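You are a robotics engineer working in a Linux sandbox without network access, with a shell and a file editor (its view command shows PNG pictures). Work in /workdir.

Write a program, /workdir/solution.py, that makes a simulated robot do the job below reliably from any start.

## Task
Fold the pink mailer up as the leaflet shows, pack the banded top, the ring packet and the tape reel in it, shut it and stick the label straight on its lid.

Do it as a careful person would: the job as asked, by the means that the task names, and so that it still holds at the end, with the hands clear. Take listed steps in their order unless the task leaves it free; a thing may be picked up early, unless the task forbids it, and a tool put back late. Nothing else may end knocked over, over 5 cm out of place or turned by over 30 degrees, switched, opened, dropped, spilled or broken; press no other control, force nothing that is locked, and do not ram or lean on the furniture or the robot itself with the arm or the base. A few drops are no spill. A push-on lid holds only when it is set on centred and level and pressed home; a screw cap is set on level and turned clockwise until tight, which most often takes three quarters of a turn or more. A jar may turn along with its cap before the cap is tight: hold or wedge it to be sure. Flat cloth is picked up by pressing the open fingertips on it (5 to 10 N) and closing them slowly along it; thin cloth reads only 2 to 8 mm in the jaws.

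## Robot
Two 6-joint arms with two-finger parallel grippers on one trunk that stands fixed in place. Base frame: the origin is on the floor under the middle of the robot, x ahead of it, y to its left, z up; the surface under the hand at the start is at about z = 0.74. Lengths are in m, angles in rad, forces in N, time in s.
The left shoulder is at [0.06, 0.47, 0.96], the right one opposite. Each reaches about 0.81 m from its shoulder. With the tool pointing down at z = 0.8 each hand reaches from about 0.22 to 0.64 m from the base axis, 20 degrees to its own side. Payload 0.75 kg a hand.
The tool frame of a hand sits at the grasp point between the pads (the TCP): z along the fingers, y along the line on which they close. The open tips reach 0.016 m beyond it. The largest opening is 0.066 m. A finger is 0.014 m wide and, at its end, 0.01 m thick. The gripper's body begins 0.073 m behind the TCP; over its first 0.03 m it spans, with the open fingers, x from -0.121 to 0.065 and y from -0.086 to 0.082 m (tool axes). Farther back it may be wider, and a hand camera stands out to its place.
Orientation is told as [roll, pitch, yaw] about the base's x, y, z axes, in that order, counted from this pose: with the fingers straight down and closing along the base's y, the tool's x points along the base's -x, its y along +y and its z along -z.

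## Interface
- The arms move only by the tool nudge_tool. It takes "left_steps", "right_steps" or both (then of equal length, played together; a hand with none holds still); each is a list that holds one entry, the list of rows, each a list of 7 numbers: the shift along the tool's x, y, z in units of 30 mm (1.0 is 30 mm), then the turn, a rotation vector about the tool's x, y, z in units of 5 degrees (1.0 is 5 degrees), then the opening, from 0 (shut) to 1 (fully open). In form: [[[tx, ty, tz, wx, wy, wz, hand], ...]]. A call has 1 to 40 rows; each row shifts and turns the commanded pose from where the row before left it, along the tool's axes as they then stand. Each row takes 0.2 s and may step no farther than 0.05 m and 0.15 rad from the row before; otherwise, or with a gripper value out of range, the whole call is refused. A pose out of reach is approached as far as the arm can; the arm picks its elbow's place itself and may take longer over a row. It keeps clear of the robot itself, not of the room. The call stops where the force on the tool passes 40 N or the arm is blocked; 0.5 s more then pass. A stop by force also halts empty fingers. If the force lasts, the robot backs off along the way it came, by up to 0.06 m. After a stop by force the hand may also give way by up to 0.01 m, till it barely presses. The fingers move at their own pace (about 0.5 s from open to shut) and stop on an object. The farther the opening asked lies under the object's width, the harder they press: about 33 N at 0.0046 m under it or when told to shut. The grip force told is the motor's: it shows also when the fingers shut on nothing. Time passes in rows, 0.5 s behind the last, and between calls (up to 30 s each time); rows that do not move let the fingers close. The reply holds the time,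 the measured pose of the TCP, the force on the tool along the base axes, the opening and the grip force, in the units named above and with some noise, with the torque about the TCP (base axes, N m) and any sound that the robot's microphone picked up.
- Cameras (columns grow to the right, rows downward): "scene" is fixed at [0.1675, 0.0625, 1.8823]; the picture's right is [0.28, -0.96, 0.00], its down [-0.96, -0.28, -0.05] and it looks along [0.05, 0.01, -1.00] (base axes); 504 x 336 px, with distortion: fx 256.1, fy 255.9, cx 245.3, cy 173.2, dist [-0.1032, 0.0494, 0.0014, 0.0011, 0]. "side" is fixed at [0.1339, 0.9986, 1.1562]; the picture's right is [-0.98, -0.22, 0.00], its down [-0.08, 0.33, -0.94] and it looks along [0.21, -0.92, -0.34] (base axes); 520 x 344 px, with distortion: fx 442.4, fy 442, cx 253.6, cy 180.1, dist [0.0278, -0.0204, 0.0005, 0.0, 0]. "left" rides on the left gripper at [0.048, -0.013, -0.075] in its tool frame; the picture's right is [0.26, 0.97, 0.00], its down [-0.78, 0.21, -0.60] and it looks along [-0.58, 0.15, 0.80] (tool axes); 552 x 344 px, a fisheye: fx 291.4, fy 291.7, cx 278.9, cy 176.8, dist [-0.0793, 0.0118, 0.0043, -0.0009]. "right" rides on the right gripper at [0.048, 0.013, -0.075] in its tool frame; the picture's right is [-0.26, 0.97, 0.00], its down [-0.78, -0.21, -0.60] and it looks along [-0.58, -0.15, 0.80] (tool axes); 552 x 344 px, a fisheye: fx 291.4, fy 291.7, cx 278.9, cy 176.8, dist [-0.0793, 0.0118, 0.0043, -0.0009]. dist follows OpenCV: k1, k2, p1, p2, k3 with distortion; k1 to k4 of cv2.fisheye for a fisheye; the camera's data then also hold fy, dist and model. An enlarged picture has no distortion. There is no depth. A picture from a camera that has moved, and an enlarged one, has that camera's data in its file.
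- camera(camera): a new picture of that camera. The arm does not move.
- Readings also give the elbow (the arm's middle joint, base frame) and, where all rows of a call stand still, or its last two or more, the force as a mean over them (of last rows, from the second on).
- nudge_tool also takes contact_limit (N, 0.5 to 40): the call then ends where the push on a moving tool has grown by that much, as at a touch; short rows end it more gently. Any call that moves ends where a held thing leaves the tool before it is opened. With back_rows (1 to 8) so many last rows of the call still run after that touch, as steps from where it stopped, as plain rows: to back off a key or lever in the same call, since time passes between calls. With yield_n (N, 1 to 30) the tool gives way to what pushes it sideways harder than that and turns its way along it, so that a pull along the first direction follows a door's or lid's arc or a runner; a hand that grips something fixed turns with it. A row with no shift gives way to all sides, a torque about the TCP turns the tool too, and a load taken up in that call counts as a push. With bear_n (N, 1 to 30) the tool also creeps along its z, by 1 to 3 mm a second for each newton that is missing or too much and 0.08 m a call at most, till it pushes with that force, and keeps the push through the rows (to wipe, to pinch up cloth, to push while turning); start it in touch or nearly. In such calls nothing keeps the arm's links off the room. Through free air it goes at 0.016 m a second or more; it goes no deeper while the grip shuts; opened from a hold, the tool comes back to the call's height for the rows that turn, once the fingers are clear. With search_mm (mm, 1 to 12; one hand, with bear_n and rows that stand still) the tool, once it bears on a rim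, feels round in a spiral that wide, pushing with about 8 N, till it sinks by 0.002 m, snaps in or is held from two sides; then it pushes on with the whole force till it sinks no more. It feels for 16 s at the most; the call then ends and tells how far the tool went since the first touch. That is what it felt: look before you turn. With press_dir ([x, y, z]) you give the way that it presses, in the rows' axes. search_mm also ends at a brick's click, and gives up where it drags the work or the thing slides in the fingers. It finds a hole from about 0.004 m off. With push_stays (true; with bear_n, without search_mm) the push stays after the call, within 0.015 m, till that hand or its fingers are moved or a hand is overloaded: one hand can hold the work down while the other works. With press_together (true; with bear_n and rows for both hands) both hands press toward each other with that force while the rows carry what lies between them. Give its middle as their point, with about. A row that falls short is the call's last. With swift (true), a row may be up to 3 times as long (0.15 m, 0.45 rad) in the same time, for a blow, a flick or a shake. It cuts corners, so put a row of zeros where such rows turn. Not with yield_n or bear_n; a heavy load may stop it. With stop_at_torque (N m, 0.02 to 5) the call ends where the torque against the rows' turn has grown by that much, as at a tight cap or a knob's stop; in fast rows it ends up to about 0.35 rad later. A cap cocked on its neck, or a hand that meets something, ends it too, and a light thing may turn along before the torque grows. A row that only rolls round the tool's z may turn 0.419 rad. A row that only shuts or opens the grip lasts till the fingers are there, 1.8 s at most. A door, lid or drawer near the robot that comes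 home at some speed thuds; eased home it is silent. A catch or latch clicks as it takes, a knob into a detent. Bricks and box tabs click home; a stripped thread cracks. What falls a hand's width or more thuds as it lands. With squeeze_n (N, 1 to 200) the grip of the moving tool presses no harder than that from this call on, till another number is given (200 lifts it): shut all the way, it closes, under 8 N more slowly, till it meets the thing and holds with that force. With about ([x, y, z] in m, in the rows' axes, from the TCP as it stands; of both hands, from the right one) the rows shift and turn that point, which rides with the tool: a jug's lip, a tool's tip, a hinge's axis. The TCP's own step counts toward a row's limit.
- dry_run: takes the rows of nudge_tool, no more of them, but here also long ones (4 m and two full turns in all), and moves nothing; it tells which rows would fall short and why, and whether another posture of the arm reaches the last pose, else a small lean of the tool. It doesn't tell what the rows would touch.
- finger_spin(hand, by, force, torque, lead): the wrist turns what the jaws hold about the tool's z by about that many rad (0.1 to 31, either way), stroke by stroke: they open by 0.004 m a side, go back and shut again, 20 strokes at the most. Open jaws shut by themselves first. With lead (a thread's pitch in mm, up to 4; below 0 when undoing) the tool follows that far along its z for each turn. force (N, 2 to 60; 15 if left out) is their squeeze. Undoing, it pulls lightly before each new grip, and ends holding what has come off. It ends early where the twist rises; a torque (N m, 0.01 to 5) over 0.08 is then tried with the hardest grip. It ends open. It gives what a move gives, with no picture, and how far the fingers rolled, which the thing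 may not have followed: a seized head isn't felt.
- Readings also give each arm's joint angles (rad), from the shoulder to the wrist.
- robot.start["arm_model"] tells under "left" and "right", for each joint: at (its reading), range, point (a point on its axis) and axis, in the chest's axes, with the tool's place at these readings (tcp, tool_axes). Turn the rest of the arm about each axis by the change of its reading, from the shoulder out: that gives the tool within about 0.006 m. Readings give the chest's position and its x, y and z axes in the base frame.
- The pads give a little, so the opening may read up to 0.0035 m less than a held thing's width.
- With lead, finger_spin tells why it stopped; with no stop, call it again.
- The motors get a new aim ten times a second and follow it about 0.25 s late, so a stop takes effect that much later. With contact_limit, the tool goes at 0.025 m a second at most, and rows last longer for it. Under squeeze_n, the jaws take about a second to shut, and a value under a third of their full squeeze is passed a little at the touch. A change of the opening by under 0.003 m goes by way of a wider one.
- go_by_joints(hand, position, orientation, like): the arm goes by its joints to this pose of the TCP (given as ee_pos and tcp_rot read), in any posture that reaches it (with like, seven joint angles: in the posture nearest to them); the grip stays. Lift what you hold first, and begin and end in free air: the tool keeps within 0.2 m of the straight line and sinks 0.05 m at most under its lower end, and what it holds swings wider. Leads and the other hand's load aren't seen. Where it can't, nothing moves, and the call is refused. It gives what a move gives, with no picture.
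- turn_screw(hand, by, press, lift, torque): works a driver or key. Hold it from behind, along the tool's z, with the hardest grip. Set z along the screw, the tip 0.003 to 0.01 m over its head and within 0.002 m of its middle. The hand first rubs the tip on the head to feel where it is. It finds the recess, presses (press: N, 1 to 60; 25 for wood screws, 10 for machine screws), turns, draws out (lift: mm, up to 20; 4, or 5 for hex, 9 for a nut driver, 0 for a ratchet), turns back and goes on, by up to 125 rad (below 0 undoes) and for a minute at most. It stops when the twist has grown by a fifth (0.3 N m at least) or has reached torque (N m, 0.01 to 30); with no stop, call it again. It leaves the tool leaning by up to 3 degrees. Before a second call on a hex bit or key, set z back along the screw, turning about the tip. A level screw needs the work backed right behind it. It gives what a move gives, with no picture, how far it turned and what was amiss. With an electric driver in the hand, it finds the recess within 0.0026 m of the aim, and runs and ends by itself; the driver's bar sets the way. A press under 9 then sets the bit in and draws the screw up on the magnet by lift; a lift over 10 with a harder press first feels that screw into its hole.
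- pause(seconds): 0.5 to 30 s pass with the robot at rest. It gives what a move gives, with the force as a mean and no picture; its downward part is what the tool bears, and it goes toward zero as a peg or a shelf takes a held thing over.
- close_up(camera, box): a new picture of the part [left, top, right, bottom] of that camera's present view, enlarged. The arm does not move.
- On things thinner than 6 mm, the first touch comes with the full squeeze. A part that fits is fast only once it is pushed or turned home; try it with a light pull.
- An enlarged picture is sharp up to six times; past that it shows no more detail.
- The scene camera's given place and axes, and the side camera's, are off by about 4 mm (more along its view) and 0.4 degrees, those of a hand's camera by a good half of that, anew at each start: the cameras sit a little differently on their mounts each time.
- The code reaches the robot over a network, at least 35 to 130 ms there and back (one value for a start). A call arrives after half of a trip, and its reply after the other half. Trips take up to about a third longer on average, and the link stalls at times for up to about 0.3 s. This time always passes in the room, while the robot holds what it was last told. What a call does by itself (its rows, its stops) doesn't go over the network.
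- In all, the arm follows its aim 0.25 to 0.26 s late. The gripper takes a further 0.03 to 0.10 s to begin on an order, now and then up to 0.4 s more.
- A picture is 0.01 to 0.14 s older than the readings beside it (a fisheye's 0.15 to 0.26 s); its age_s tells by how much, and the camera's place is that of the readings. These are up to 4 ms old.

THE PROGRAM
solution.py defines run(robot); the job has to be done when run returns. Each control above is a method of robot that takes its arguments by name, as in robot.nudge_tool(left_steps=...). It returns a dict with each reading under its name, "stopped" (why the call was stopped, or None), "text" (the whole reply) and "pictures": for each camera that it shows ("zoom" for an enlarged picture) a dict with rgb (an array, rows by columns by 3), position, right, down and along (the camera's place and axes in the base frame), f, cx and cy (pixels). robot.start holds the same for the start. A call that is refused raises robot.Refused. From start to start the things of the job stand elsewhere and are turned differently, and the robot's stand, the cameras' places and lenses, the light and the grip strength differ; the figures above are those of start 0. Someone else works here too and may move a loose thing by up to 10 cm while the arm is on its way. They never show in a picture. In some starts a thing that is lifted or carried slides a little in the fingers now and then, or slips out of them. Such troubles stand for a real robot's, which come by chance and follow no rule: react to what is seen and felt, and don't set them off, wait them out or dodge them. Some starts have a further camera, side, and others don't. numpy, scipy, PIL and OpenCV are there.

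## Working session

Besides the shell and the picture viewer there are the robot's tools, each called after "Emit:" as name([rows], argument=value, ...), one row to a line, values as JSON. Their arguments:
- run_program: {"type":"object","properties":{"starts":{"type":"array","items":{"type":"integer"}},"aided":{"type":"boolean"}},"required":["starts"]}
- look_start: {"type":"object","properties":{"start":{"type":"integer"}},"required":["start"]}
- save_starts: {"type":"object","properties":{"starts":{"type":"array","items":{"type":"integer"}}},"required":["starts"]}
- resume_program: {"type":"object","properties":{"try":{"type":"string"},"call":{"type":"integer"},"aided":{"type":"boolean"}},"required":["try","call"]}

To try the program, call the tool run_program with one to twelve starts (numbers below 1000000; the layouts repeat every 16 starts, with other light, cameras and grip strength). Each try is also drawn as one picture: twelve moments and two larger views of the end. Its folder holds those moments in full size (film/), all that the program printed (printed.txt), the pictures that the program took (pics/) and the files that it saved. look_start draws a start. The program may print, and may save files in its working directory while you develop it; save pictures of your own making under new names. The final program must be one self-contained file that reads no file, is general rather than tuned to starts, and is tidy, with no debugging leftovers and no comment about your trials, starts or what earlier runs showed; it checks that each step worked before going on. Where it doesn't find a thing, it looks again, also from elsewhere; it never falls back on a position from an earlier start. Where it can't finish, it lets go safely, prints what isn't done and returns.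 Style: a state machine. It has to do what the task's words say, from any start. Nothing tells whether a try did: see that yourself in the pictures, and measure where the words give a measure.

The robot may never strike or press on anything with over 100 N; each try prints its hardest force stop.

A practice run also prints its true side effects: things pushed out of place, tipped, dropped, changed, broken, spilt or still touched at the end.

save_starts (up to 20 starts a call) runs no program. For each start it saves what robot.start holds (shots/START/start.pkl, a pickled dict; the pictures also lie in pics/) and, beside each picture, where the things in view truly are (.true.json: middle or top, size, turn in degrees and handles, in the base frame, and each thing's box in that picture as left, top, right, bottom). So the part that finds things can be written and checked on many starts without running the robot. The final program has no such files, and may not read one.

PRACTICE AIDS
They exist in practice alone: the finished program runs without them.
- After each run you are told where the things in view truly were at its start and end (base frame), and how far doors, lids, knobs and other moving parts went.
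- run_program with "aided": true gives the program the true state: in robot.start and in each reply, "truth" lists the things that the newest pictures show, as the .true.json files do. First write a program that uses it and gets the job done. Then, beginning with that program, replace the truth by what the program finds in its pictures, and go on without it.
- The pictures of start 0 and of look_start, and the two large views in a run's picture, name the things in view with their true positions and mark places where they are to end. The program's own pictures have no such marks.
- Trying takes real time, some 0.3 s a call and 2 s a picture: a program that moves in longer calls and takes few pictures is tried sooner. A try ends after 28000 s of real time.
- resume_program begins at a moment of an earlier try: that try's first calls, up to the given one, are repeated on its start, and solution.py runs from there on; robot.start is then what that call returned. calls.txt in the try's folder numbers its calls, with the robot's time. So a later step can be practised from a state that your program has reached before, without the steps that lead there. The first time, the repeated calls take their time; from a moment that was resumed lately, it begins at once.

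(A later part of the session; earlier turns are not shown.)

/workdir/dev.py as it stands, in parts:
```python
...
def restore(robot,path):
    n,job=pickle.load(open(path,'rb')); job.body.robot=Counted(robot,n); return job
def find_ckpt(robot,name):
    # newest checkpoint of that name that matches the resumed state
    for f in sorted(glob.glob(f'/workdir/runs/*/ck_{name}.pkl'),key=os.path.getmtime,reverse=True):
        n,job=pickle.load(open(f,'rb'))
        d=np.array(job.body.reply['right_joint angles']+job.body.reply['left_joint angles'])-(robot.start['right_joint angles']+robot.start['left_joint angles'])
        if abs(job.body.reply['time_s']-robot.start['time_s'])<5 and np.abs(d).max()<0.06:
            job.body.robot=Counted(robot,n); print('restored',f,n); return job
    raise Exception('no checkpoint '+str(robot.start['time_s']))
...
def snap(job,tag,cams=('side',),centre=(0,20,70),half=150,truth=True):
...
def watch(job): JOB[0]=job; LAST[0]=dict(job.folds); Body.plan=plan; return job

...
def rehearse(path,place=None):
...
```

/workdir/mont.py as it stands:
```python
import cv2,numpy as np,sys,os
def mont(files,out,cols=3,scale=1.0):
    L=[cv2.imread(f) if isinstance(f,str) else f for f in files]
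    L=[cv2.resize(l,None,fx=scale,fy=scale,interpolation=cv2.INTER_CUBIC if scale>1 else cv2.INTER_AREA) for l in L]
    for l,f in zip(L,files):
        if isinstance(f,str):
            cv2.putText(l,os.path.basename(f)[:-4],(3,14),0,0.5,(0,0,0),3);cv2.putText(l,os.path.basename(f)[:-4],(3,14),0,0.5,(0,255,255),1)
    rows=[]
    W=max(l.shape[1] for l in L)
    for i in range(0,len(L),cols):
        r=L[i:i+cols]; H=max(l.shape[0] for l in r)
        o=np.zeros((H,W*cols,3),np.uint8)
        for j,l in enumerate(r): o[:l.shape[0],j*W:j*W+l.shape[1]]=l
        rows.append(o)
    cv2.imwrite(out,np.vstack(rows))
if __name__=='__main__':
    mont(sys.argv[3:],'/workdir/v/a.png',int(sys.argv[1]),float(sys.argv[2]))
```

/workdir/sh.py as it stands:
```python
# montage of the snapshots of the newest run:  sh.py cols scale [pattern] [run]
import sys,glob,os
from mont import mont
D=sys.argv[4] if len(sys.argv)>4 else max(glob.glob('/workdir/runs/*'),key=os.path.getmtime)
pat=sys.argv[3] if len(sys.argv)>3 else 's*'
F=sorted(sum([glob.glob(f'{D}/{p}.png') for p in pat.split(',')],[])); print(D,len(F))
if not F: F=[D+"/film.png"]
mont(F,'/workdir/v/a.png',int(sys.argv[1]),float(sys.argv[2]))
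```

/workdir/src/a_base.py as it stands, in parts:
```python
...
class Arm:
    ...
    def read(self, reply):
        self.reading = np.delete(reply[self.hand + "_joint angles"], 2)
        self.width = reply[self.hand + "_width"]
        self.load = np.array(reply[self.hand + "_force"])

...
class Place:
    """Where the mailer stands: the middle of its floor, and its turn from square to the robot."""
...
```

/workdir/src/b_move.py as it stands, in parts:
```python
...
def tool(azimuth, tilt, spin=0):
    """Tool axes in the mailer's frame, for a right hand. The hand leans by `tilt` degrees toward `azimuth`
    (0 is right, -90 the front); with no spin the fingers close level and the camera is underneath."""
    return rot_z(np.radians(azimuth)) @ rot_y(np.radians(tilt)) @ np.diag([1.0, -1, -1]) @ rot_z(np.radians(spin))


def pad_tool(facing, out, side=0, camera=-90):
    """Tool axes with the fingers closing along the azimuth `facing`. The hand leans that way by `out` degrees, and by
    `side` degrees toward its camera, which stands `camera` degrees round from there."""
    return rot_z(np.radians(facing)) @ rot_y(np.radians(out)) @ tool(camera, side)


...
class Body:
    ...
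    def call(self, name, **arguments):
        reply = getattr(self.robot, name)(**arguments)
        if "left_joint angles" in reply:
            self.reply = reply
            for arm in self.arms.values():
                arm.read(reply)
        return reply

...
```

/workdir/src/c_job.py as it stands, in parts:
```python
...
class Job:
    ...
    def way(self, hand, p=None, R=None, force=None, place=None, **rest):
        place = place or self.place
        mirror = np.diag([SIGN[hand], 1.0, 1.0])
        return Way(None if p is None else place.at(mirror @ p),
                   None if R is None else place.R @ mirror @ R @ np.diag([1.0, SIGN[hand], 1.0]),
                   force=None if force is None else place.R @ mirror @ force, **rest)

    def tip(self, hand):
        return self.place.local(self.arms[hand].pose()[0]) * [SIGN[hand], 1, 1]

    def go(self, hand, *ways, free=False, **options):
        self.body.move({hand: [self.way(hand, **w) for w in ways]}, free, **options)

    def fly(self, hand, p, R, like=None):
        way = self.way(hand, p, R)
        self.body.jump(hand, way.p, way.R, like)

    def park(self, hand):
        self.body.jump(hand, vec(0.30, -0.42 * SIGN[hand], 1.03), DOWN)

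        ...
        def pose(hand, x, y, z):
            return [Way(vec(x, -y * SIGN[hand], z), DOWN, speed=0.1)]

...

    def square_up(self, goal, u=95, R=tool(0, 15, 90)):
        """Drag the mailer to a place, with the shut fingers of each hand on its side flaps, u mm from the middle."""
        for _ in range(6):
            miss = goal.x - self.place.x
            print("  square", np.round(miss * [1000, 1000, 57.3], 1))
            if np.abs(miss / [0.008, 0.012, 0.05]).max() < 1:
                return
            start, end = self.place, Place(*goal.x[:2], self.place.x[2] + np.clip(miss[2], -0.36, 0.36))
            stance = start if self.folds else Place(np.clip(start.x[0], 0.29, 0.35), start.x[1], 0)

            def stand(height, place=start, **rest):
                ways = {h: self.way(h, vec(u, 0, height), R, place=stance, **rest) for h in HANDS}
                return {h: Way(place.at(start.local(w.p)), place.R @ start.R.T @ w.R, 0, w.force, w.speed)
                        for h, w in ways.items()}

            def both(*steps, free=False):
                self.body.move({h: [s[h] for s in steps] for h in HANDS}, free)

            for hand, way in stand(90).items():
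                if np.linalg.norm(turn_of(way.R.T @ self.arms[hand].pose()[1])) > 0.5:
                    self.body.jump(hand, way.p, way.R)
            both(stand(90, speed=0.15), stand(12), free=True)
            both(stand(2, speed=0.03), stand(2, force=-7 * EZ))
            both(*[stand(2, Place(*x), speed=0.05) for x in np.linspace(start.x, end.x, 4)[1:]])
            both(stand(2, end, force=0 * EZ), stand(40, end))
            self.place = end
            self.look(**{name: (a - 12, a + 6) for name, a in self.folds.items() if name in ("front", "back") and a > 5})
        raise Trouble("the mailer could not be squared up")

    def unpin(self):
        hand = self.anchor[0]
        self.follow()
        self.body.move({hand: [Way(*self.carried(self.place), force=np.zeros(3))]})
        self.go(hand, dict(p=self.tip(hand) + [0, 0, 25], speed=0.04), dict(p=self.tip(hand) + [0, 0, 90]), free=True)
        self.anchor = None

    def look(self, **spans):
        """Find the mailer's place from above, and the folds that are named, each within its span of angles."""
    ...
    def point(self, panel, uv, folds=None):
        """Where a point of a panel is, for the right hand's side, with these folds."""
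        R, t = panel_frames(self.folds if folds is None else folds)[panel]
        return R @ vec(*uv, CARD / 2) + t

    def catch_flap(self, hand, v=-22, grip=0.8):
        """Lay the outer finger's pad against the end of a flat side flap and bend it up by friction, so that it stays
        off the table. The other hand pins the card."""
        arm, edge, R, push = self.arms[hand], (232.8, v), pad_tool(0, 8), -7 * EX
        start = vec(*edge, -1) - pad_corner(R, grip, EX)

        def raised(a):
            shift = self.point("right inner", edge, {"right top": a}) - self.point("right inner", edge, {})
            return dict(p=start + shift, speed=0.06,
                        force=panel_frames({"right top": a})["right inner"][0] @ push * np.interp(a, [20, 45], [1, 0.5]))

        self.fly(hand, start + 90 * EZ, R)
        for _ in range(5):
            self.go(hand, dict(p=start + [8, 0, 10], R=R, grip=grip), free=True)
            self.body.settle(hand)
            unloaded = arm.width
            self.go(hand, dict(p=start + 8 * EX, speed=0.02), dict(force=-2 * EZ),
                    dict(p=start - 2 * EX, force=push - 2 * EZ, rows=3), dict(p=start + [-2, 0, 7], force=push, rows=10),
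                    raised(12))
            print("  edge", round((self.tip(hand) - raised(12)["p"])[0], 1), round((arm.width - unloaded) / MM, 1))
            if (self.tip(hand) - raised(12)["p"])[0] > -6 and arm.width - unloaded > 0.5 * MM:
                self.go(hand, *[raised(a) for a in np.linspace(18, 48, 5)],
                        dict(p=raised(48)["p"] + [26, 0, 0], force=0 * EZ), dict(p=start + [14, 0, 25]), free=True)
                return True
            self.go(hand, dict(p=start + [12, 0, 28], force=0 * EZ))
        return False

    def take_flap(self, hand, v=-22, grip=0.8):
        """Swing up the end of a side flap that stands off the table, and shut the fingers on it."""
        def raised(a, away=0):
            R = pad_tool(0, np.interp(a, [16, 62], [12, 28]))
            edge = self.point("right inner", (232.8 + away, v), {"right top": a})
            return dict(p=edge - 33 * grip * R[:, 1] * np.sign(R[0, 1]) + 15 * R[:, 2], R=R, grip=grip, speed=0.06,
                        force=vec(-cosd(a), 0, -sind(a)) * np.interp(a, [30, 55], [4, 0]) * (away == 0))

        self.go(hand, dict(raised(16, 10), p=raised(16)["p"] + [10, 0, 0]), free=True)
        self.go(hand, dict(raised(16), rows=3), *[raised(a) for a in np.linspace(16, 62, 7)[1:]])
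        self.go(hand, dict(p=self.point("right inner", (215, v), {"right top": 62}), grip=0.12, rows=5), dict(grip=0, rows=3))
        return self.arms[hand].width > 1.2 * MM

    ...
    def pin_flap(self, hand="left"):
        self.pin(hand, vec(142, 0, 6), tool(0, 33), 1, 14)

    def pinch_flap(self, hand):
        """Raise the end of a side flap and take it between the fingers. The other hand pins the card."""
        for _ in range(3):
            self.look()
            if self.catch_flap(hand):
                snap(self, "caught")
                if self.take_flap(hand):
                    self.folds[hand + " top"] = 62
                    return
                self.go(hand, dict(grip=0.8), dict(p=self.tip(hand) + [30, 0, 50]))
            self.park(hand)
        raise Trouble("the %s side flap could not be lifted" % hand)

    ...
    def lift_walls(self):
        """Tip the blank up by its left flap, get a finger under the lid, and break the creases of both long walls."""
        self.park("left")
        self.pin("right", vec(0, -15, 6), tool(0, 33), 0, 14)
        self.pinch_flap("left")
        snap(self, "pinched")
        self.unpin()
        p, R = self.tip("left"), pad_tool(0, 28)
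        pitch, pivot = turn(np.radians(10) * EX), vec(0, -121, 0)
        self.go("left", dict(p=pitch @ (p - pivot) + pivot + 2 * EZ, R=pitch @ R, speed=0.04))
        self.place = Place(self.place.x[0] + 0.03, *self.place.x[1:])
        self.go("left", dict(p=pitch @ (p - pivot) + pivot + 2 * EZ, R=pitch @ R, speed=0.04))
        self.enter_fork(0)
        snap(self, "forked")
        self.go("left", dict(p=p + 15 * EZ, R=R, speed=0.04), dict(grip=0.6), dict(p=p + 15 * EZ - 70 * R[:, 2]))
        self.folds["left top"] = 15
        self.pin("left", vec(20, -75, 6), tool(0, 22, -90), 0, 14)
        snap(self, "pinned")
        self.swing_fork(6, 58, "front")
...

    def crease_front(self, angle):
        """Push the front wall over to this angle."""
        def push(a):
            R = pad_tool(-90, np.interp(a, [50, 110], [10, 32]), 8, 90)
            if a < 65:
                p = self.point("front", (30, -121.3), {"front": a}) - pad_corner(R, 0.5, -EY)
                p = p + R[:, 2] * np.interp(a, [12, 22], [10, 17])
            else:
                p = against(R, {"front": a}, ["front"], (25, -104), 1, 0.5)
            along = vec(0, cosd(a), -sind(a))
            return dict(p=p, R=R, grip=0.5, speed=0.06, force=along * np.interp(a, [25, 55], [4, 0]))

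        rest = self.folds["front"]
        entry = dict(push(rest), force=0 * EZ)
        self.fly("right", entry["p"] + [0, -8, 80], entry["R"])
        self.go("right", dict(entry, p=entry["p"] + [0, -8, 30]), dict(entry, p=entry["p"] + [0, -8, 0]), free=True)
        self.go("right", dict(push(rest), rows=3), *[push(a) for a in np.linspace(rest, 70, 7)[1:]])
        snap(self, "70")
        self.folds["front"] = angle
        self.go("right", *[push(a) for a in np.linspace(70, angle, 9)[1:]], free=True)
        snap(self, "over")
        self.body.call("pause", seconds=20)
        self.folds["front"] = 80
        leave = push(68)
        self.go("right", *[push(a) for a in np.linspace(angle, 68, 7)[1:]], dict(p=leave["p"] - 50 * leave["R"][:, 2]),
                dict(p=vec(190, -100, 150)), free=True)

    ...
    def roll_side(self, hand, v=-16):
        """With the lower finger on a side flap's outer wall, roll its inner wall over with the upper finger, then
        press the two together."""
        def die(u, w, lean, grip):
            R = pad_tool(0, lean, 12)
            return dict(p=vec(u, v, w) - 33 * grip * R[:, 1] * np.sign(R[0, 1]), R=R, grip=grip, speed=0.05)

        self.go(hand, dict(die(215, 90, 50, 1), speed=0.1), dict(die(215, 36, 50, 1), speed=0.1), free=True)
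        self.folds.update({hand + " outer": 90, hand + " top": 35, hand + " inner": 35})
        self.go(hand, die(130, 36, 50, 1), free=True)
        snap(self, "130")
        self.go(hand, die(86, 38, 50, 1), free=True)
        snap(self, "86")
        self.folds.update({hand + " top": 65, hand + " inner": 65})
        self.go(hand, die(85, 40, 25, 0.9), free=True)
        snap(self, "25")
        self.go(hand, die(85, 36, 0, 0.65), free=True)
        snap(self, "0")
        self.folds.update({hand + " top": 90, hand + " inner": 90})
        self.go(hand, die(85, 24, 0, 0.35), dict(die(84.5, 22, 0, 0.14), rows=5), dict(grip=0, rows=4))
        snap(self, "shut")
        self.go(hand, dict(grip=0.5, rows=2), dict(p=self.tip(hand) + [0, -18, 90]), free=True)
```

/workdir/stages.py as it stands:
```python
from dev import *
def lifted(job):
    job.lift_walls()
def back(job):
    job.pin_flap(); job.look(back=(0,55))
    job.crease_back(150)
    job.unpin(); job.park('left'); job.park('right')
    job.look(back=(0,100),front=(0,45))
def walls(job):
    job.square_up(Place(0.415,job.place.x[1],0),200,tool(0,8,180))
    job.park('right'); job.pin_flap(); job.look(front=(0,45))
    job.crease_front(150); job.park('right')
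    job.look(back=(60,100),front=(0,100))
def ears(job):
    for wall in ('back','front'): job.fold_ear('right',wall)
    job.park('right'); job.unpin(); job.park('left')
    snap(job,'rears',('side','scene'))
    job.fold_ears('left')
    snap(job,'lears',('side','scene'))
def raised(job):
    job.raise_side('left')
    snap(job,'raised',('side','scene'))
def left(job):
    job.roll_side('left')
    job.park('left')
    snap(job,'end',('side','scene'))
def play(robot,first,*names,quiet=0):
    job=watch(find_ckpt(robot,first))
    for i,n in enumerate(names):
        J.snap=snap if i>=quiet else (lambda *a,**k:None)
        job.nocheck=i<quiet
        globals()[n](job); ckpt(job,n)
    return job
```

```bash
cd /workdir; python - <<'E'
s=open('/workdir/src/c_job.py').read()
s=s.replace('''        self.unpin()
        self.look(back=(0, 55), front=(0, 45), left_top=(0, 50))
''','''        self.unpin()
''')
s=s.replace('''    def crease_front(''','''    def push_back(self, x):
        """Push the mailer away to x and square, with both fingertips of a hand at the foot of its back wall."""
        hand, R = "left" if self.place.x[1] > 0 else "right", tool(-90, 40)
        self.fly(hand, vec(0, -20, 120), R)
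        self.go(hand, dict(p=vec(0, 28, 16), R=R, grip=1), free=True)
        self.place = Place(x, self.place.x[1], 0)
        self.go(hand, dict(p=vec(0, 44, 16), R=R, speed=0.04), dict(p=vec(0, -20, 120)), free=True)
        self.park(hand)

    def crease_front(''')
s=s.replace('''            both(stand(2, speed=0.03), stand(2, force=-7 * EZ))
            both(*[stand(2, Place(*x), speed=0.05) for x in np.linspace(start.x, end.x, 4)[1:]])
            both(stand(2, end, force=0 * EZ), stand(40, end))
''','''            both(stand(4, speed=0.03), stand(4, force=-6 * EZ))
            try:
                both(*[stand(4, Place(*x), speed=0.05) for x in np.linspace(start.x, end.x, 4)[1:]])
            except Stopped:
                end = start
            both(stand(4, end, force=0 * EZ), stand(40, end))
''')
s=s.replace("def square_up(self, goal, u=95, R=tool(0, 15, 90)):","def square_up(self, goal):").replace(", u mm from the middle","")
s=s.replace("stance = start if self.folds else Place(","stance = Place(").replace("self.way(h, vec(u, 0, height), R, place=stance","self.way(h, vec(95, 0, height), tool(0, 15, 90), place=stance")
s=s.replace('''self.look(**{name: (a - 12, a + 6) for name, a in self.folds.items() if name in ("front", "back") and a > 5})''','self.look()')
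open('/workdir/src/c_job.py','w').write(s)
s=open('/workdir/stages.py').read()
s=s.replace("""job.square_up(Place(0.415,job.place.x[1],0),200,tool(0,8,180))
    job.park('right'); job.pin_flap()""","""job.push_back(0.415); job.look()
    job.pin_flap()""")
open('/workdir/stages.py','w').write(s)
E
cat > r.py <<'E'
from stages import *
job=rehearse('runs/054_start5/ck_back.pkl')
print(job.place.x,job.folds)
walls(job)
E
python r.py;  cat > solution.py <<'E'
import sys; sys.path.insert(0,'/workdir')
from stages import *
def run(robot):
    play(robot,'back','walls','ears','raised','left',quiet=1)
E
```

```text
[ 0.36   0.012 -0.03 ] {'left top': np.float64(5.822419057894274), 'front': np.float64(12.879796098056513), 'back': np.float64(85.68806678001845)}
[10] 70: L[-142 0 6] e[0 0 0] F[ 2 0 -3] w69 R[ 25 -54 57] e[0 0 0] F[-1 1 -4] w33 
[11] over: L[-142 0 6] e[0 0 0] F[ 2 0 -3] w69 R[25 11 40] e[0 0 0] F[-1 1 -4] w33 
```

Emit:
resume_program(try="054_start5", call=111, aided=true)

```text
start 5: the program crashed; ended at 314 s after 46 calls; force stops 1, the hardest at 43 N; side effects: order box left back ear is still touched; order box right side is still touched; order box right roll is still touched; picture: runs/055_start5/film.png
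truly, at the start (base frame, m): pink mailer middle [0.334, 0.048, 0.741], turned -101.0 degrees; banded top middle [0.447, 0.372, 0.757], turned -83.0 degrees; pink mailer inside top [0.338, 0.047, 0.743], turned -101.0 degrees; ring packet middle [0.372, 0.389, 0.757], turned -95.0 degrees; tape reel middle [0.304, 0.341, 0.757], turned -87.0 degrees; label middle [0.325, -0.325, 0.815], turned -90.0 degrees; small green board middle [0.378, 0.369, 0.744], turned -87.0 degrees; pink mailer left inner wall middle [0.373, 0.243, 0.741], turned to 0.0 degrees (shut 90.0, open 0.0); pink mailer left wall top middle [0.365, 0.205, 0.741], turned to 0.0 degrees (shut 90.0, open 0.0); pink mailer right outer wall middle [0.31, -0.07, 0.741], turned to -0.0 degrees (shut 90.0, open 0.0); pink mailer right front ear middle [0.232, -0.035, 0.741], turned to -0.0 degrees (shut 90.0, open 0.0); pink mailer right wall top middle [0.302, -0.109, 0.741], turned to 0.0 degrees (shut 90.0, open 0.0); pink mailer front wall middle [0.25, 0.065, 0.741], turned to -0.0 degrees (shut 90.0, open 0.0); pink mailer left outer wall middle [0.357, 0.166, 0.741], turned to -0.0 degrees (shut 90.0, open 0.0); pink mailer right back ear middle [0.396, -0.068, 0.741], turned to 0.0 degrees (shut 90.0, open 0.0); pink mailer right inner wall middle [0.295, -0.147, 0.741], turned to 0.0 degrees (shut 90.0, open 0.0)
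truly, at the end (base frame, m): pink mailer middle [0.335, 0.037, 0.742], turned -92.0 degrees; banded top middle [0.447, 0.372, 0.757], turned -83.0 degrees; pink mailer inside top [0.339, 0.037, 0.743], turned -92.0 degrees; ring packet middle [0.372, 0.389, 0.757], turned -95.0 degrees; tape reel middle [0.304, 0.341, 0.757], turned -87.0 degrees; label middle [0.325, -0.325, 0.815], turned -90.0 degrees; pink mailer right wall top middle [0.328, -0.123, 0.742], turned to 1.6 degrees (shut 90.0, open 0.0); pink mailer left back ear middle [0.423, 0.135, 0.742], turned to 0.1 degrees (shut 90.0, open 0.0); pink mailer right inner wall middle [0.326, -0.161, 0.743], turned to -0.0 degrees (shut 90.0, open 0.0); pink mailer right outer wall middle [0.33, -0.083, 0.741], turned to -0.1 degrees (shut 90.0, open 0.0); pink mailer left outer wall middle [0.34, 0.157, 0.742], turned to 0.0 degrees (shut 90.0, open 0.0); pink mailer left wall top middle [0.342, 0.197, 0.742], turned to 0.8 degrees (shut 90.0, open 0.0); pink mailer right back ear middle [0.414, -0.068, 0.742], turned to 0.0 degrees (shut 90.0, open 0.0); pink mailer left lid wing middle [0.507, 0.129, 0.742], turned to 0.0 degrees (shut 90.0, open 0.0); pink mailer left inner wall middle [0.343, 0.236, 0.742], turned to -0.0 degrees (shut 90.0, open 0.0); pink mailer right front ear middle [0.247, -0.061, 0.742], turned to 0.0 degrees (shut 90.0, open 0.0)
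truly, parts that move: pink mailer left inner wall turns from 90 (shut) to 0 (open) degrees: 0 at the start, -0.3 to 5.2 on the way, -0 at the end; pink mailer left wall top turns from 90 (shut) to 0 (open) degrees: 0 at the start, -0.4 to 4.8 on the way, 0.8 at the end; pink mailer right outer wall turns from 90 (shut) to 0 (open) degrees: -0 at the start, -0.2 to -0 on the way, -0.1 at the end; pink mailer right front ear turns from 90 (shut) to 0 (open) degrees: -0 at the start, -0 to 0.1 on the way, 0 at the end; pink mailer right wall top turns from 90 (shut) to 0 (open) degrees: 0 at the start, 0 to 2.3 on the way, 1.6 at the end; pink mailer front wall turns from 90 (shut) to 0 (open) degrees: -0 at the start, -0 to 0.1 on the way, 0 at the end; pink mailer left outer wall turns from 90 (shut) to 0 (open) degrees: -0 at the start, -0.1 to 0.6 on the way, 0 at the end; pink mailer right back ear turns from 90 (shut) to 0 (open) degrees: 0 at the start, -0.4 to 0 on the way, 0 at the end
: r:rail-plate=-34 r:cam-table=-24 r:fing-table=-21 r:wrist-plate=-11 r:rail-table=-3 r:cam-plate=-1 r:fing-right front ear=-0 r:rail-right inner=2
  [138] right hand out of reach, approached as far as the arm can: row 6 (row 6: the arm would meet the robot's body; short by 0.015 m and 0.017 rad)
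  [139] near: r:cam-table=-24 r:rail-plate=-21 r:fing-table=-21 r:rail-table=-3 r:wrist-plate=-3 r:rail-right inner=1 r:fing-right front ear=3
[140] 02 ear: L[-155 77 4] e[-2 -1 -2] F[-1 -3 19] w66 R[107 -31 72] e[36 28 37] F[ 4 -3 2] w0  LWT=1 | box [ -8 -23   2] yaw -0.1 tilt 0
  [141] near: r:rail-plate=-10
[147] 03 rears:   LWT=1 | box [ -7 -22   2] yaw -0.0 tilt 0
  look [-9.9 11.6  0.1] 130 {'back': '44.5+-0.2', 'front': '49.8+-1.6'}
  [156] near: l:cam-table=-1 l:fing-table=3 l:fing-left back ear=6
  [157] near: l:cam-table=-1 l:fing-table=3 l:fing-left back ear=3 l:cam-left inner=5
  [157] STOP stopped in row 3 (right hand): the force on the tool passed its limit at 43 N (the readings are from after the stop); the commanded pose is now the measured one
Traceback (most recent call last):
  File "solution.py", line 4, in run
    play(robot,'back','walls','ears','raised','left',quiet=1)
    ~~~~^^^^^^^^^^^^^^^^^^^^^^^^^^^^^^^^^^^^^^^^^^^^^^^^^^^^^
  File "/workdir/stages.py", line 32, in play
    globals()[n](job); ckpt(job,n)
    ~~~~~~~~~~~~^^^^^
  File "/workdir/stages.py", line 18, in ears
    job.fold_ears('left')
    ~~~~~~~~~~~~~^^^^^^^^
  File "/workdir/src/c_job.py", line 370, in fold_ears
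    self.fold_ear(hand, wall)
    ~~~~~~~~~~~~~^^^^^^^^^^^^
  File "/workdir/src/c_job.py", line 361, in fold_ear
    self.go(hand, *[push(a) for a in np.linspace(0, angle, 9)], dict(rows=5), free=True)
    ~~~~~~~^^^^^^^^^^^^^^^^^^^^^^^^^^^^^^^^^^^^^^^^^^^^^^^^^^^^^^^^^^^^^^^^^^^^^^^^^^^^^
  File "/workdir/src/c_job.py", line 30, in go
    self.body.move({hand: [self.way(hand, **w) for w in ways]}, free, **options)
    ~~~~~~~~~~~~~~^^^^^^^^^^^^^^^^^^^^^^^^^^^^^^^^^^^^^^^^^^^^^^^^^^^^^^^^^^^^^^
  File "/workdir/src/b_move.py", line 144, in move
    raise Stopped(reply["stopped"])
job.Stopped: stopped in row 3 (right hand): the force on the tool passed its limit at 43 N (the readings are from after the stop); the commanded pose is now the measured one
```

```bash
cd /workdir; python - <<'E'
s=open('/workdir/src/c_job.py').read()
s=s.replace('''        snap(self, "pinched")
        self.unpin()
''','''        snap(self, "pinched")
        self.unpin()
        self.tip_blank()

    def tip_blank(self):
''')
s=s.replace('''            if self.catch_flap(hand):
                snap(self, "caught")
                if self.take_flap(hand):
                    self.folds[hand + " top"] = 62
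                    return
                self.go(hand, dict(grip=0.8), dict(p=self.tip(hand) + [30, 0, 50]))
            self.park(hand)
''','''            self.fly(hand, vec(215, -22, 90), pad_tool(0, 8))
            if self.folds.pop(hand + " top", 0) < 10:
                self.catch_flap(hand)
            if self.take_flap(hand):
                self.folds[hand + " top"] = 62
                return
            self.go(hand, dict(grip=0.8), dict(p=self.tip(hand) + [30, 0, 50]))
            self.park(hand)
''').replace('''        self.fly(hand, start + 90 * EZ, R)
        for _ in range(5):''','''        for _ in range(5):''').replace('dict(grip=0, rows=3))','dict(grip=0), dict(rows=2))').replace('dict(grip=0, rows=4))','dict(grip=0), dict(rows=3))')
open('/workdir/src/c_job.py','w').write(s)
s=open('/workdir/stages.py').read()
s=s.replace('''    job=watch(find_ckpt(robot,first))
''','''    job=watch(find_ckpt(robot,first) if isinstance(first,str) else first)
    if isinstance(first,str) and job.folds.get('back',0)>60:
        keep=dict(job.folds); job.look(back=(0,100)); assert job.folds['back']>60,'replay diverged'
''')
open('/workdir/stages.py','w').write(s)
E
cat > solution.py <<'E'
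import sys; sys.path.insert(0,'/workdir')
from stages import *
import stages
def run(robot):
    job=restore(robot,'/workdir/runs/021_start5/ck_square.pkl'); job.body.robot.n=74
    for a in job.arms.values(): a.read(robot.start)
    job.place=Place(*(job.place.x+[0.0027,0.0023,-0.0157]))
    R=job.arms['left'].pose()[1]
    d=job.place.R@vec(-21.6,0,-14.6)@R/5/30
    job.body.call('nudge_tool',left_steps=[[[*d,0,0,0,g] for g in np.linspace(0.8,0.12,6)[1:]]+[[0,0,0,0,0,0,0]]])
    job.body.call('nudge_tool',right_steps=[[[0,0,-0.3,0,0,0,0]]*10])
    job.arms['right'].grip=job.arms['left'].grip=0
    job.fly('left',job.point("right inner",(215,-22),{"right top":62}),pad_tool(0,28))
    job.fly('right',vec(20,-15,100),tool(0,33))
    job.folds['left top']=62
    stages.tip=lambda job:job.tip_blank()
    play(robot,job,'tip','back','walls','ears','raised','left',quiet=3)
E
```

```text
(no output)
```

Emit:
resume_program(try="048_start5", call=74, aided=true)

```text
start 5: the program ran to its end; ended at 380 s after 122 calls; force stops 0; side effects: order box right side is still touched; picture: runs/056_start5/film.png
truly, at the start (base frame, m): pink mailer middle [0.334, 0.048, 0.741], turned -101.0 degrees; banded top middle [0.447, 0.372, 0.757], turned -83.0 degrees; pink mailer inside top [0.338, 0.047, 0.743], turned -101.0 degrees; ring packet middle [0.372, 0.389, 0.757], turned -95.0 degrees; tape reel middle [0.304, 0.341, 0.757], turned -87.0 degrees; label middle [0.325, -0.325, 0.815], turned -90.0 degrees; small green board middle [0.378, 0.369, 0.744], turned -87.0 degrees; pink mailer left inner wall middle [0.373, 0.243, 0.741], turned to 0.0 degrees (shut 90.0, open 0.0); pink mailer left wall top middle [0.365, 0.205, 0.741],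 turned to 0.0 degrees (shut 90.0, open 0.0); pink mailer right outer wall middle [0.31, -0.07, 0.741], turned to -0.0 degrees (shut 90.0, open 0.0); pink mailer right front ear middle [0.232, -0.035, 0.741], turned to -0.0 degrees (shut 90.0, open 0.0); pink mailer right wall top middle [0.302, -0.109, 0.741], turned to 0.0 degrees (shut 90.0, open 0.0); pink mailer front wall middle [0.25, 0.065, 0.741], turned to -0.0 degrees (shut 90.0, open 0.0); pink mailer left outer wall middle [0.357, 0.166, 0.741], turned to -0.0 degrees (shut 90.0, open 0.0); pink mailer right back ear middle [0.396, -0.068, 0.741], turned to 0.0 degrees (shut 90.0, open 0.0); pink mailer right inner wall middle [0.295, -0.147, 0.741], turned to 0.0 degrees (shut 90.0, open 0.0)
truly, at the end (base frame, m): pink mailer middle [0.421, 0.01, 0.742], turned -91.0 degrees; banded top middle [0.447, 0.372, 0.757], turned -83.0 degrees; pink mailer inside top [0.425, 0.01, 0.743], turned -91.0 degrees; ring packet middle [0.372, 0.389, 0.757], turned -95.0 degrees; tape reel middle [0.304, 0.341, 0.757], turned -87.0 degrees; label middle [0.325, -0.325, 0.815], turned -90.0 degrees; pink mailer right wall top middle [0.42, -0.15, 0.741], turned to 1.3 degrees (shut 90.0, open 0.0); pink mailer right outer wall middle [0.42, -0.11, 0.741], turned to -0.1 degrees (shut 90.0, open 0.0); pink mailer right inner wall middle [0.42, -0.189, 0.742], turned to -0.0 degrees (shut 90.0, open 0.0); pink mailer right front ear middle [0.375, -0.082, 0.781], turned to 55.8 degrees (shut 90.0, open 0.0); pink mailer right back ear middle [0.469, -0.082, 0.781], turned to 57.5 degrees (shut 90.0, open 0.0); pink mailer right lid wing middle [0.524, -0.09, 0.847], turned to -0.4 degrees (shut 90.0, open 0.0);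 pink mailer front wall middle [0.359, 0.011, 0.775], turned to 67.4 degrees (shut 90.0, open 0.0); pink mailer back wall middle [0.487, 0.009, 0.774], turned to 62.6 degrees (shut 90.0, open 0.0); label feeder middle [0.365, -0.325, 0.777], turned -90.0 degrees; pink mailer lid middle [0.525, 0.009, 0.849], turned to 0.5 degrees (shut 90.0, open 0.0)
truly, parts that move: pink mailer left inner wall turns from 90 (shut) to 0 (open) degrees: 0 at the start, -41.6 to 35.1 on the way, -10.6 at the end; pink mailer left wall top turns from 90 (shut) to 0 (open) degrees: 0 at the start, -10.2 to 15.1 on the way, 3 at the end; pink mailer right outer wall turns from 90 (shut) to 0 (open) degrees: -0 at the start, -0.5 to 7.3 on the way, -0.1 at the end; pink mailer right front ear turns from 90 (shut) to 0 (open) degrees: -0 at the start, -8.6 to 107.4 on the way, 55.8 at the end; pink mailer right wall top turns from 90 (shut) to 0 (open) degrees: 0 at the start, 0 to 1.3 on the way, 1.3 at the end; pink mailer front wall turns from 90 (shut) to 0 (open) degrees: -0 at the start, -0 to 140.8 on the way, 67.4 at the end; pink mailer left outer wall turns from 90 (shut) to 0 (open) degrees: -0 at the start, -0.1 to 114 on the way, 84.2 at the end; pink mailer right back ear turns from 90 (shut) to 0 (open) degrees: 0 at the start, -15.2 to 110.9 on the way, 57.5 at the end
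eft inner=-0 l:fing-left back ear=2
[162] 04 ear: L[-77 23 20] e[-7 3 -1] F[-6 -4 5] w0 R[139 0 5] e[-2 2 -1] F[ 4 -3 20] w66  BW=84 LBE=110 LFE=-1 LOW=1 LWT=1 RBE=58 RFE=56 ROW=3 RWT=1 | box [-7 -7  6] yaw 1.6 tilt 3
  [163] near: l:cam-left inner=5
  [165] near: l:fing-left front ear=-1 l:cam-left inner=5
[166] 05 ear: L[-78 -17 19] e[-3 1 -2] F[-5 -4 3] w0 R[139 0 5] e[-2 2 -1] F[ 3 -3 19] w66  FW=92 LBE=58 LFE=113 LOW=1 LWT=1 RBE=58 RFE=56 ROW=2 RWT=1 | box [-8 -5  4] yaw 0.6 tilt 2
  [167] near: l:cam-left inner=5
[170] 06 lears: R[139 0 5] e[-2 2 -1] F[ 3 -3 19] w66  BW=74 FW=81 L=1 RBE=58 RFE=56 RWT=1 | box [-8 -6  1] yaw 0.6 tilt 0
== checkpoint ears: call 170, t=333.2
  look [1.8 1.5 0.9] 270 {}
[177] 07 upright: L[-84 -23 132] e[ 0 -1 -1] F[-9 -8 0] w2 R[140 -3 5] e[-2 2 -1] F[ 1 -2 18] w66  LBE=85 LFE=86 LIW=5 LOW=82 LWT=-1 RBE=58 RFE=56 ROW=6 RWT=1 | box [-6 -7 11] yaw -0.3 tilt 6
[181] 08 raised: L[-180 -26 152] e[ 0 -3 -2] F[ 3 6 -3] w33 R[140 -3 5] e[-2 2 -1] F[ 1 -1 17] w66  LFE=60 LIW=17 LOW=38 LWT=3 RBE=58 RFE=56 RWT=1 | box [-7 -8  2] yaw -0.3 tilt 0
== checkpoint raised: call 181, t=355.9
[184] 09 130: L[-114 -10 62] e[-5 6 1] F[-11 -7 7] w66 R[140 -3 5] e[-2 3 -1] F[ 2 -1 18] w66  LBE=58 LFE=59 LIW=16 LOW=37 LWT=3 RBE=58 RFE=56 RWT=1 | box [-6 -6  1] yaw -0.3 tilt 0
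[186] 10 86: L[-95 16 66] e[-30 32 3] F[-27 -10 19] w66 R[153 7 4] e[11 13 -2] F[ 9 -1 22] w66  LBE=60 LFE=62 LIW=16 LOW=43 LWT=-2 RBE=58 RFE=56 RWT=1 | box [7 9 1] yaw -2.3 tilt 0
[188] 11 25: L[-58 -8 59] e[0 8 7] F[-9 -5 7] w59 R[153 7 5] e[11 13 -1] F[ 6 0 22] w66  LBE=110 LFE=112 LIW=-35 LOW=100 LWT=-9 RBE=58 RFE=56 RWT=1 | box [7 9 1] yaw -2.3 tilt 0
  [189] near: l:fing-left outer=0 l:fing-left top=1 l:fing-left front ear=2
[190] 12 0: L[-59 -8 50] e[ 4 8 14] F[-8 -6 14] w43 R[153 8 5] e[11 13 -1] F[ 7 0 20] w66  FW=58 LFE=155 LIW=-42 LOW=114 LWT=-2 RBE=58 RFE=56 RWT=1 | box [7 9 1] yaw -2.3 tilt 0
  [191] near: l:fing-left inner=-1 l:fing-left front ear=-1 l:fing-left outer=-1 l:fing-left top=-1 l:brk-lid=3 l:brk-left wing=3 l:brk-tuck=5
[192] 13 shut: L[-60 -7 59] e[20 9 37] F[ 5 2 25] w6 R[153 8 5] e[11 13 -1] F[ 5 -1 19] w66  LBE=106 LFE=107 LIW=-6 LOW=99 LWT=-10 RBE=58 RFE=56 RWT=1 | box [6 9 2] yaw -2.3 tilt 0
  [193] near: l:brk-lid=3 l:brk-left wing=3 l:fing-left inner=5 l:fing-left outer=5 l:fing-left top=5
[196] 14 end: R[153 8 5] e[11 13 -1] F[ 7 0 20] w66  BW=63 FW=67 RBE=58 RFE=56 RWT=1 | box [6 8 2] yaw -2.3 tilt 0
== checkpoint left: call 196, t=380.2
```

```bash
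cd /workdir; head -22 runs/056_start5/printed.txt | cut -c1-230; python sh.py 4 0.55 's*side'
```

```text
  [88] left hand out of reach, approached as far as the arm can: row 6 (row 6: the arm would meet the robot's body; short by 0.005 m and 0.017 rad)
== checkpoint tip: call 102, t=164.7
  look [0.8 5.8 2.1] 249 {'back': '27.5+-0.7'}
  [112] STOP stopped in row 4 (right hand): the held thing left the tool; the commanded pose is now the measured one
  look [ 1.8 -5.5 -1.7] 279 {'back': '85.3+-0.1', 'front': '14.1+-2.8'}
== checkpoint back: call 119, t=219.9
  look [-8.3 -1.9 -0.5] 208 {}
  look [ 0.1 -0.6  0. ] 148 {'front': '15.9+-0.7'}
  look [ 2.5 -0.2  1.2] 377 {'back': '75.0+-0.1', 'front': '78.5+-0.2'}
== checkpoint walls: call 138, t=274.9
  [140] near: l:fing-left inner=-1
  [141] near: r:fing-right back ear=2
[143] 01 ear: L[-141 2 7] e[1 2 1] F[ 0 -2 20] w66 R[75 24 21] e[ 4 3 -1] F[ 6 -3 4] w0  BW=84 LBE=-3 LFE=-1 LIW=16 LOW=3 LWT=3 RBE=111 RFE=-1 | box [-7 -6  6] yaw -0.7 tilt 3
  [146] near: r:fing-right front ear=-1
[147] 02 ear: L[-142 2 6] e[1 2 0] F[ 0 -2 21] w66 R[ 78 -18 19] e[ 2 0 -2] F[ 5 -4 4] w0  FW=89 LBE=-3 LFE=-1 LIW=16 LOW=2 LWT=3 RBE=58 RFE=107 | box [-7 -5  4] yaw 0.3 tilt 2
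[154] 03 rears:   LFE=-1 LIW=16 LLW=1 LWT=3 | box [-6 -3  2] yaw 0.3 tilt 0
  look [ 2.4 -1.1 -0.3] 404 {'back': '77.6+-0.1', 'front': '78.9+-0.2'}
  [161] near: l:cam-left inner=-0 l:fing-left back ear=2
[162] 04 ear: L[-77 23 20] e[-7 3 -1] F[-6 -4 5] w0 R[139 0 5] e[-2 2 -1] F[ 4 -3 20] w66  BW=84 LBE=110 LFE=-1 LOW=1 LWT=1 RBE=58 RFE=56 ROW=3 RWT=1 | box [-7 -7  6] yaw 1.6 tilt 3
  [163] near: l:cam-left inner=5
  [165] near: l:fing-left front ear=-1 l:cam-left inner=5
[166] 05 ear: L[-78 -17 19] e[-3 1 -2] F[-5 -4 3] w0 R[139 0 5] e[-2 2 -1] F[ 3 -3 19] w66  FW=92 LBE=58 LFE=113 LOW=1 LWT=1 RBE=58 RFE=56 ROW=2 RWT=1 | box [-8 -5  4] yaw 0.6 tilt 2
/workdir/runs/056_start5 14
```

View /workdir/v/a.png

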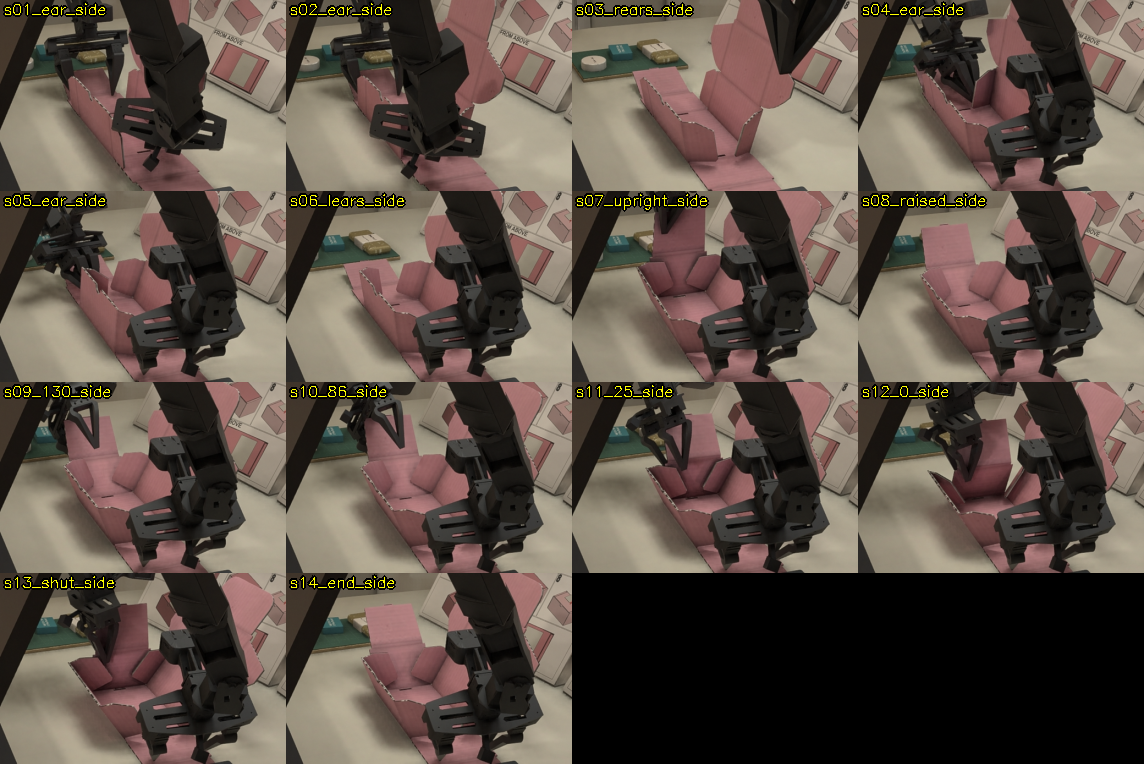

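```bash
cd /workdir; python - <<'E'
s=open('/workdir/src/c_job.py').read()
s=s.replace('dict(die(215, 90, 50, 1), speed=0.1), dict(die(215, 36, 50, 1), speed=0.1)','dict(die(255, 110, 50, 1), speed=0.1), dict(die(255, 38, 50, 1), speed=0.1)')
open('/workdir/src/c_job.py','w').write(s)
s=open('/workdir/stages.py').read()
s=s.replace("if isinstance(first,str) and job.folds.get('back',0)>60:","if first in ('back','walls','ears'):")
open('/workdir/stages.py','w').write(s)
E
cat > solution.py <<'E'
import sys; sys.path.insert(0,'/workdir')
from stages import *
def run(robot):
    play(robot,'raised','left')
E
```

```text
(no output)
```

Emit:
resume_program(try="056_start5", call=181, aided=true)

```text
start 5: the program ran to its end; ended at 380 s after 15 calls; force stops 0; side effects: order box right side is still touched; picture: runs/057_start5/film.png
truly, at the start (base frame, m): pink mailer middle [0.334, 0.048, 0.741], turned -101.0 degrees; banded top middle [0.447, 0.372, 0.757], turned -83.0 degrees; pink mailer inside top [0.338, 0.047, 0.743], turned -101.0 degrees; ring packet middle [0.372, 0.389, 0.757], turned -95.0 degrees; tape reel middle [0.304, 0.341, 0.757], turned -87.0 degrees; label middle [0.325, -0.325, 0.815], turned -90.0 degrees; small green board middle [0.378, 0.369, 0.744], turned -87.0 degrees; pink mailer left inner wall middle [0.373, 0.243, 0.741], turned to 0.0 degrees (shut 90.0, open 0.0); pink mailer left wall top middle [0.365, 0.205, 0.741], turned to 0.0 degrees (shut 90.0, open 0.0); pink mailer right outer wall middle [0.31, -0.07, 0.741], turned to -0.0 degrees (shut 90.0, open 0.0); pink mailer right front ear middle [0.232, -0.035, 0.741], turned to -0.0 degrees (shut 90.0, open 0.0); pink mailer right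 wall top middle [0.302, -0.109, 0.741], turned to 0.0 degrees (shut 90.0, open 0.0); pink mailer front wall middle [0.25, 0.065, 0.741], turned to -0.0 degrees (shut 90.0, open 0.0); pink mailer left outer wall middle [0.357, 0.166, 0.741], turned to -0.0 degrees (shut 90.0, open 0.0); pink mailer right back ear middle [0.396, -0.068, 0.741], turned to 0.0 degrees (shut 90.0, open 0.0); pink mailer right inner wall middle [0.295, -0.147, 0.741], turned to 0.0 degrees (shut 90.0, open 0.0)
truly, at the end (base frame, m): pink mailer middle [0.406, 0.023, 0.742], turned -88.0 degrees; banded top middle [0.447, 0.372, 0.757], turned -83.0 degrees; pink mailer inside top [0.41, 0.023, 0.743], turned -88.0 degrees; ring packet middle [0.372, 0.389, 0.757], turned -95.0 degrees; tape reel middle [0.304, 0.341, 0.757], turned -87.0 degrees; label middle [0.325, -0.325, 0.815], turned -90.0 degrees; pink mailer right wall top middle [0.411, -0.137, 0.741], turned to 1.1 degrees (shut 90.0, open 0.0); pink mailer right outer wall middle [0.41, -0.097, 0.741], turned to -0.1 degrees (shut 90.0, open 0.0); pink mailer right inner wall middle [0.412, -0.176, 0.742], turned to -0.0 degrees (shut 90.0, open 0.0); pink mailer right front ear middle [0.363, -0.071, 0.781], turned to 55.6 degrees (shut 90.0, open 0.0); pink mailer right back ear middle [0.457, -0.067, 0.781], turned to 58.3 degrees (shut 90.0, open 0.0); pink mailer right lid wing middle [0.513, -0.073, 0.847], turned to -0.8 degrees (shut 90.0, open 0.0); pink mailer front wall middle [0.343, 0.021, 0.775], turned to 67.3 degrees (shut 90.0, open 0.0); pink mailer back wall middle [0.472, 0.025, 0.774], turned to 62.7 degrees (shut 90.0, open 0.0); label feeder middle [0.365, -0.325, 0.777], turned -90.0 degrees; pink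 mailer lid middle [0.51, 0.026, 0.849], turned to 0.5 degrees (shut 90.0, open 0.0)
truly, parts that move: pink mailer left inner wall turns from 90 (shut) to 0 (open) degrees: 0 at the start, 0 to 65.7 on the way, 33 at the end; pink mailer left wall top turns from 90 (shut) to 0 (open) degrees: 0 at the start, -1.1 to 102.7 on the way, 56 at the end; pink mailer right outer wall turns from 90 (shut) to 0 (open) degrees: -0 at the start, -0.5 to 6.6 on the way, -0.1 at the end; pink mailer right front ear turns from 90 (shut) to 0 (open) degrees: -0 at the start, -9.4 to 107 on the way, 55.6 at the end; pink mailer right wall top turns from 90 (shut) to 0 (open) degrees: 0 at the start, 0 to 1.1 on the way, 1.1 at the end; pink mailer front wall turns from 90 (shut) to 0 (open) degrees: -0 at the start, -0 to 141.1 on the way, 67.3 at the end; pink mailer left outer wall turns from 90 (shut) to 0 (open) degrees: -0 at the start, -0.1 to 99.9 on the way, 50 at the end; pink mailer right back ear turns from 90 (shut) to 0 (open) degrees: 0 at the start, -12.8 to 111.8 on the way, 58.3 at the end
restored /workdir/runs/056_start5/ck_raised.pkl 181
[184] 01 130: L[-107 -14 65] e[2 2 4] F[-4 -4 5] w66 R[140 -4 5] e[-2 2 -1] F[ 1 -1 18] w66  LBE=87 LFE=88 LIW=28 LOW=86 LWT=10 RBE=58 RFE=56 RWT=1 | box [-7 -8  2] yaw 0.7 tilt 0
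[186] 02 86: L[-69 -11 64] e[-4 5 0] F[-7 -4 3] w66 R[140 -4 5] e[-2 2 -1] F[ 1 -1 18] w66  LBE=111 LFE=114 LIW=36 LOW=100 LWT=25 RBE=58 RFE=56 RWT=1 | box [-7 -8  2] yaw 0.7 tilt 0
[188] 03 25: L[-59 -12 54] e[-1 4 2] F[-6 -6 3] w60 R[140 -4 5] e[-2 2 -1] F[ 0 -1 18] w66  LBE=92 LFE=92 LIW=36 LOW=91 LWT=68 RBE=58 RFE=56 RWT=1 | box [-7 -8  2] yaw 0.7 tilt 0
  [189] near: l:fing-left outer=0 l:fing-left top=1 l:fing-left front ear=2
[190] 04 0: L[-65 -13 37] e[-2 3 1] F[-7 -4 2] w46 R[140 -4 5] e[-2 2 -1] F[ 1 -1 18] w66  LBE=88 LFE=89 LIW=34 LOW=88 LWT=103 RBE=58 RFE=56 RWT=1 | box [-7 -8  2] yaw 0.7 tilt 0
  [191] near: l:fing-left inner=-1 l:fing-left front ear=-1 l:fing-left outer=-1 l:fing-left top=-1 l:brk-left wing=3 l:brk-lid=3 l:brk-tuck=5
[192] 05 shut: L[-75 -10 34] e[ 5 6 12] F[7 6 4] w20 R[140 -4 5] e[-2 2 -1] F[ 1 -2 19] w66  LBE=89 LFE=89 LIW=66 LOW=89 LWT=97 RBE=58 RFE=56 RWT=1 | box [-6 -7  1] yaw 0.7 tilt 0
  [193] near: l:brk-left wing=3 l:brk-lid=3 l:fing-left inner=5 l:fing-left outer=5 l:fing-left top=5
[196] 06 end: R[140 -4 5] e[-2 2 -1] F[ 2 -1 18] w66  BW=63 FW=67 RBE=58 RFE=56 RLW=-1 RWT=1 | box [-7 -7  2] yaw 0.7 tilt 0
== checkpoint left: call 196, t=380.3
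```

```bash
cd /workdir; python sh.py 3 0.7 's*side'
```

```text
/workdir/runs/057_start5 6
```

View /workdir/v/a.png

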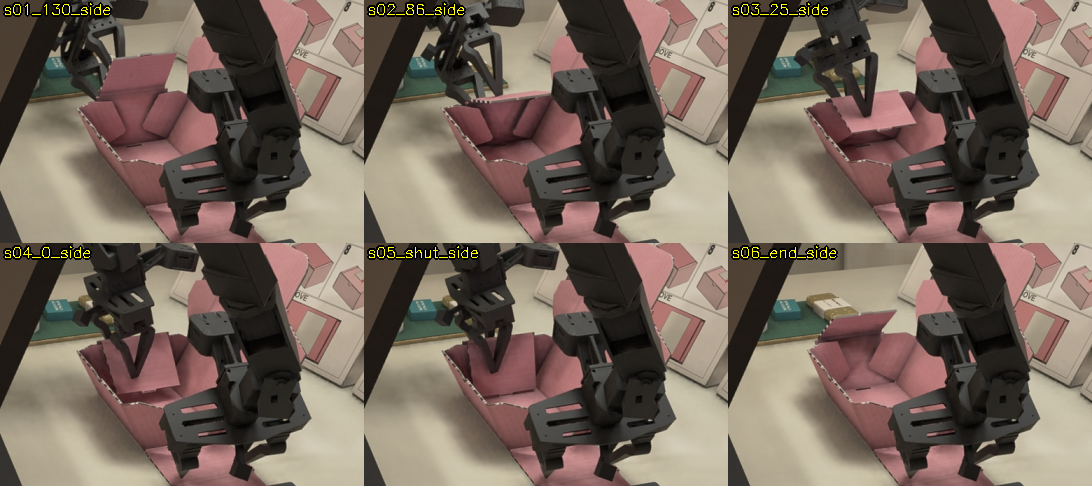

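```bash
cd /workdir; cat runs/057_start5/log.txt | tail -8; python - <<'E'
import cv2
im=cv2.imread('/workdir/runs/057_start5/s05_shut_side.png'); print(im.shape)
a=cv2.resize(im[60:290,60:340],None,fx=2.2,fy=2.2,interpolation=cv2.INTER_CUBIC)
im=cv2.imread('/workdir/runs/057_start5/s04_0_side.png')
b=cv2.resize(im[60:290,60:340],None,fx=2.2,fy=2.2,interpolation=cv2.INTER_CUBIC)
import numpy as np
cv2.imwrite('/workdir/v/a.png',np.hstack([b,a]))
E
```

```text
182 nudge_tool t=360.2 l p[377 257 818] F[-3  1  3] w65.5 r p[ 408 -126  759] F[-1 -1 19] w65.9
183 nudge_tool t=363.4 l p[384 132 818] F[-4  4  5] w65.9 r p[ 408 -126  759] F[-1 -1 18] w65.9
185 nudge_tool t=365.1 l p[388  94 816] F[-4  7  3] w65.5 r p[ 409 -126  759] F[-1 -1 18] w65.9
187 nudge_tool t=369.9 l p[389  90 802] F[-6  6  3] w59.7 r p[ 409 -126  759] F[-1  0 18] w65.9
189 nudge_tool t=373.1 l p[394  95 792] F[-4  7  2] w46.2 r p[ 409 -126  759] F[-1 -1 18] w65.9
191 nudge_tool t=376.1 l p[396 105 788] F[ 6 -7  4] w20.5 r p[ 409 -127  759] F[-2 -1 19] w65.9
193 nudge_tool t=378.6 l p[381 105 879] F[ 0  0 -5] w32.8 r p[ 409 -126  759] F[-1 -1 18] w65.9
194 go_by_joints t=380.3 l p[ 294  429 1045] F[ 5 -2  1] w32.8 r p[ 409 -126  759] F[-1 -2 18] w65.9
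(347, 520, 3)
```

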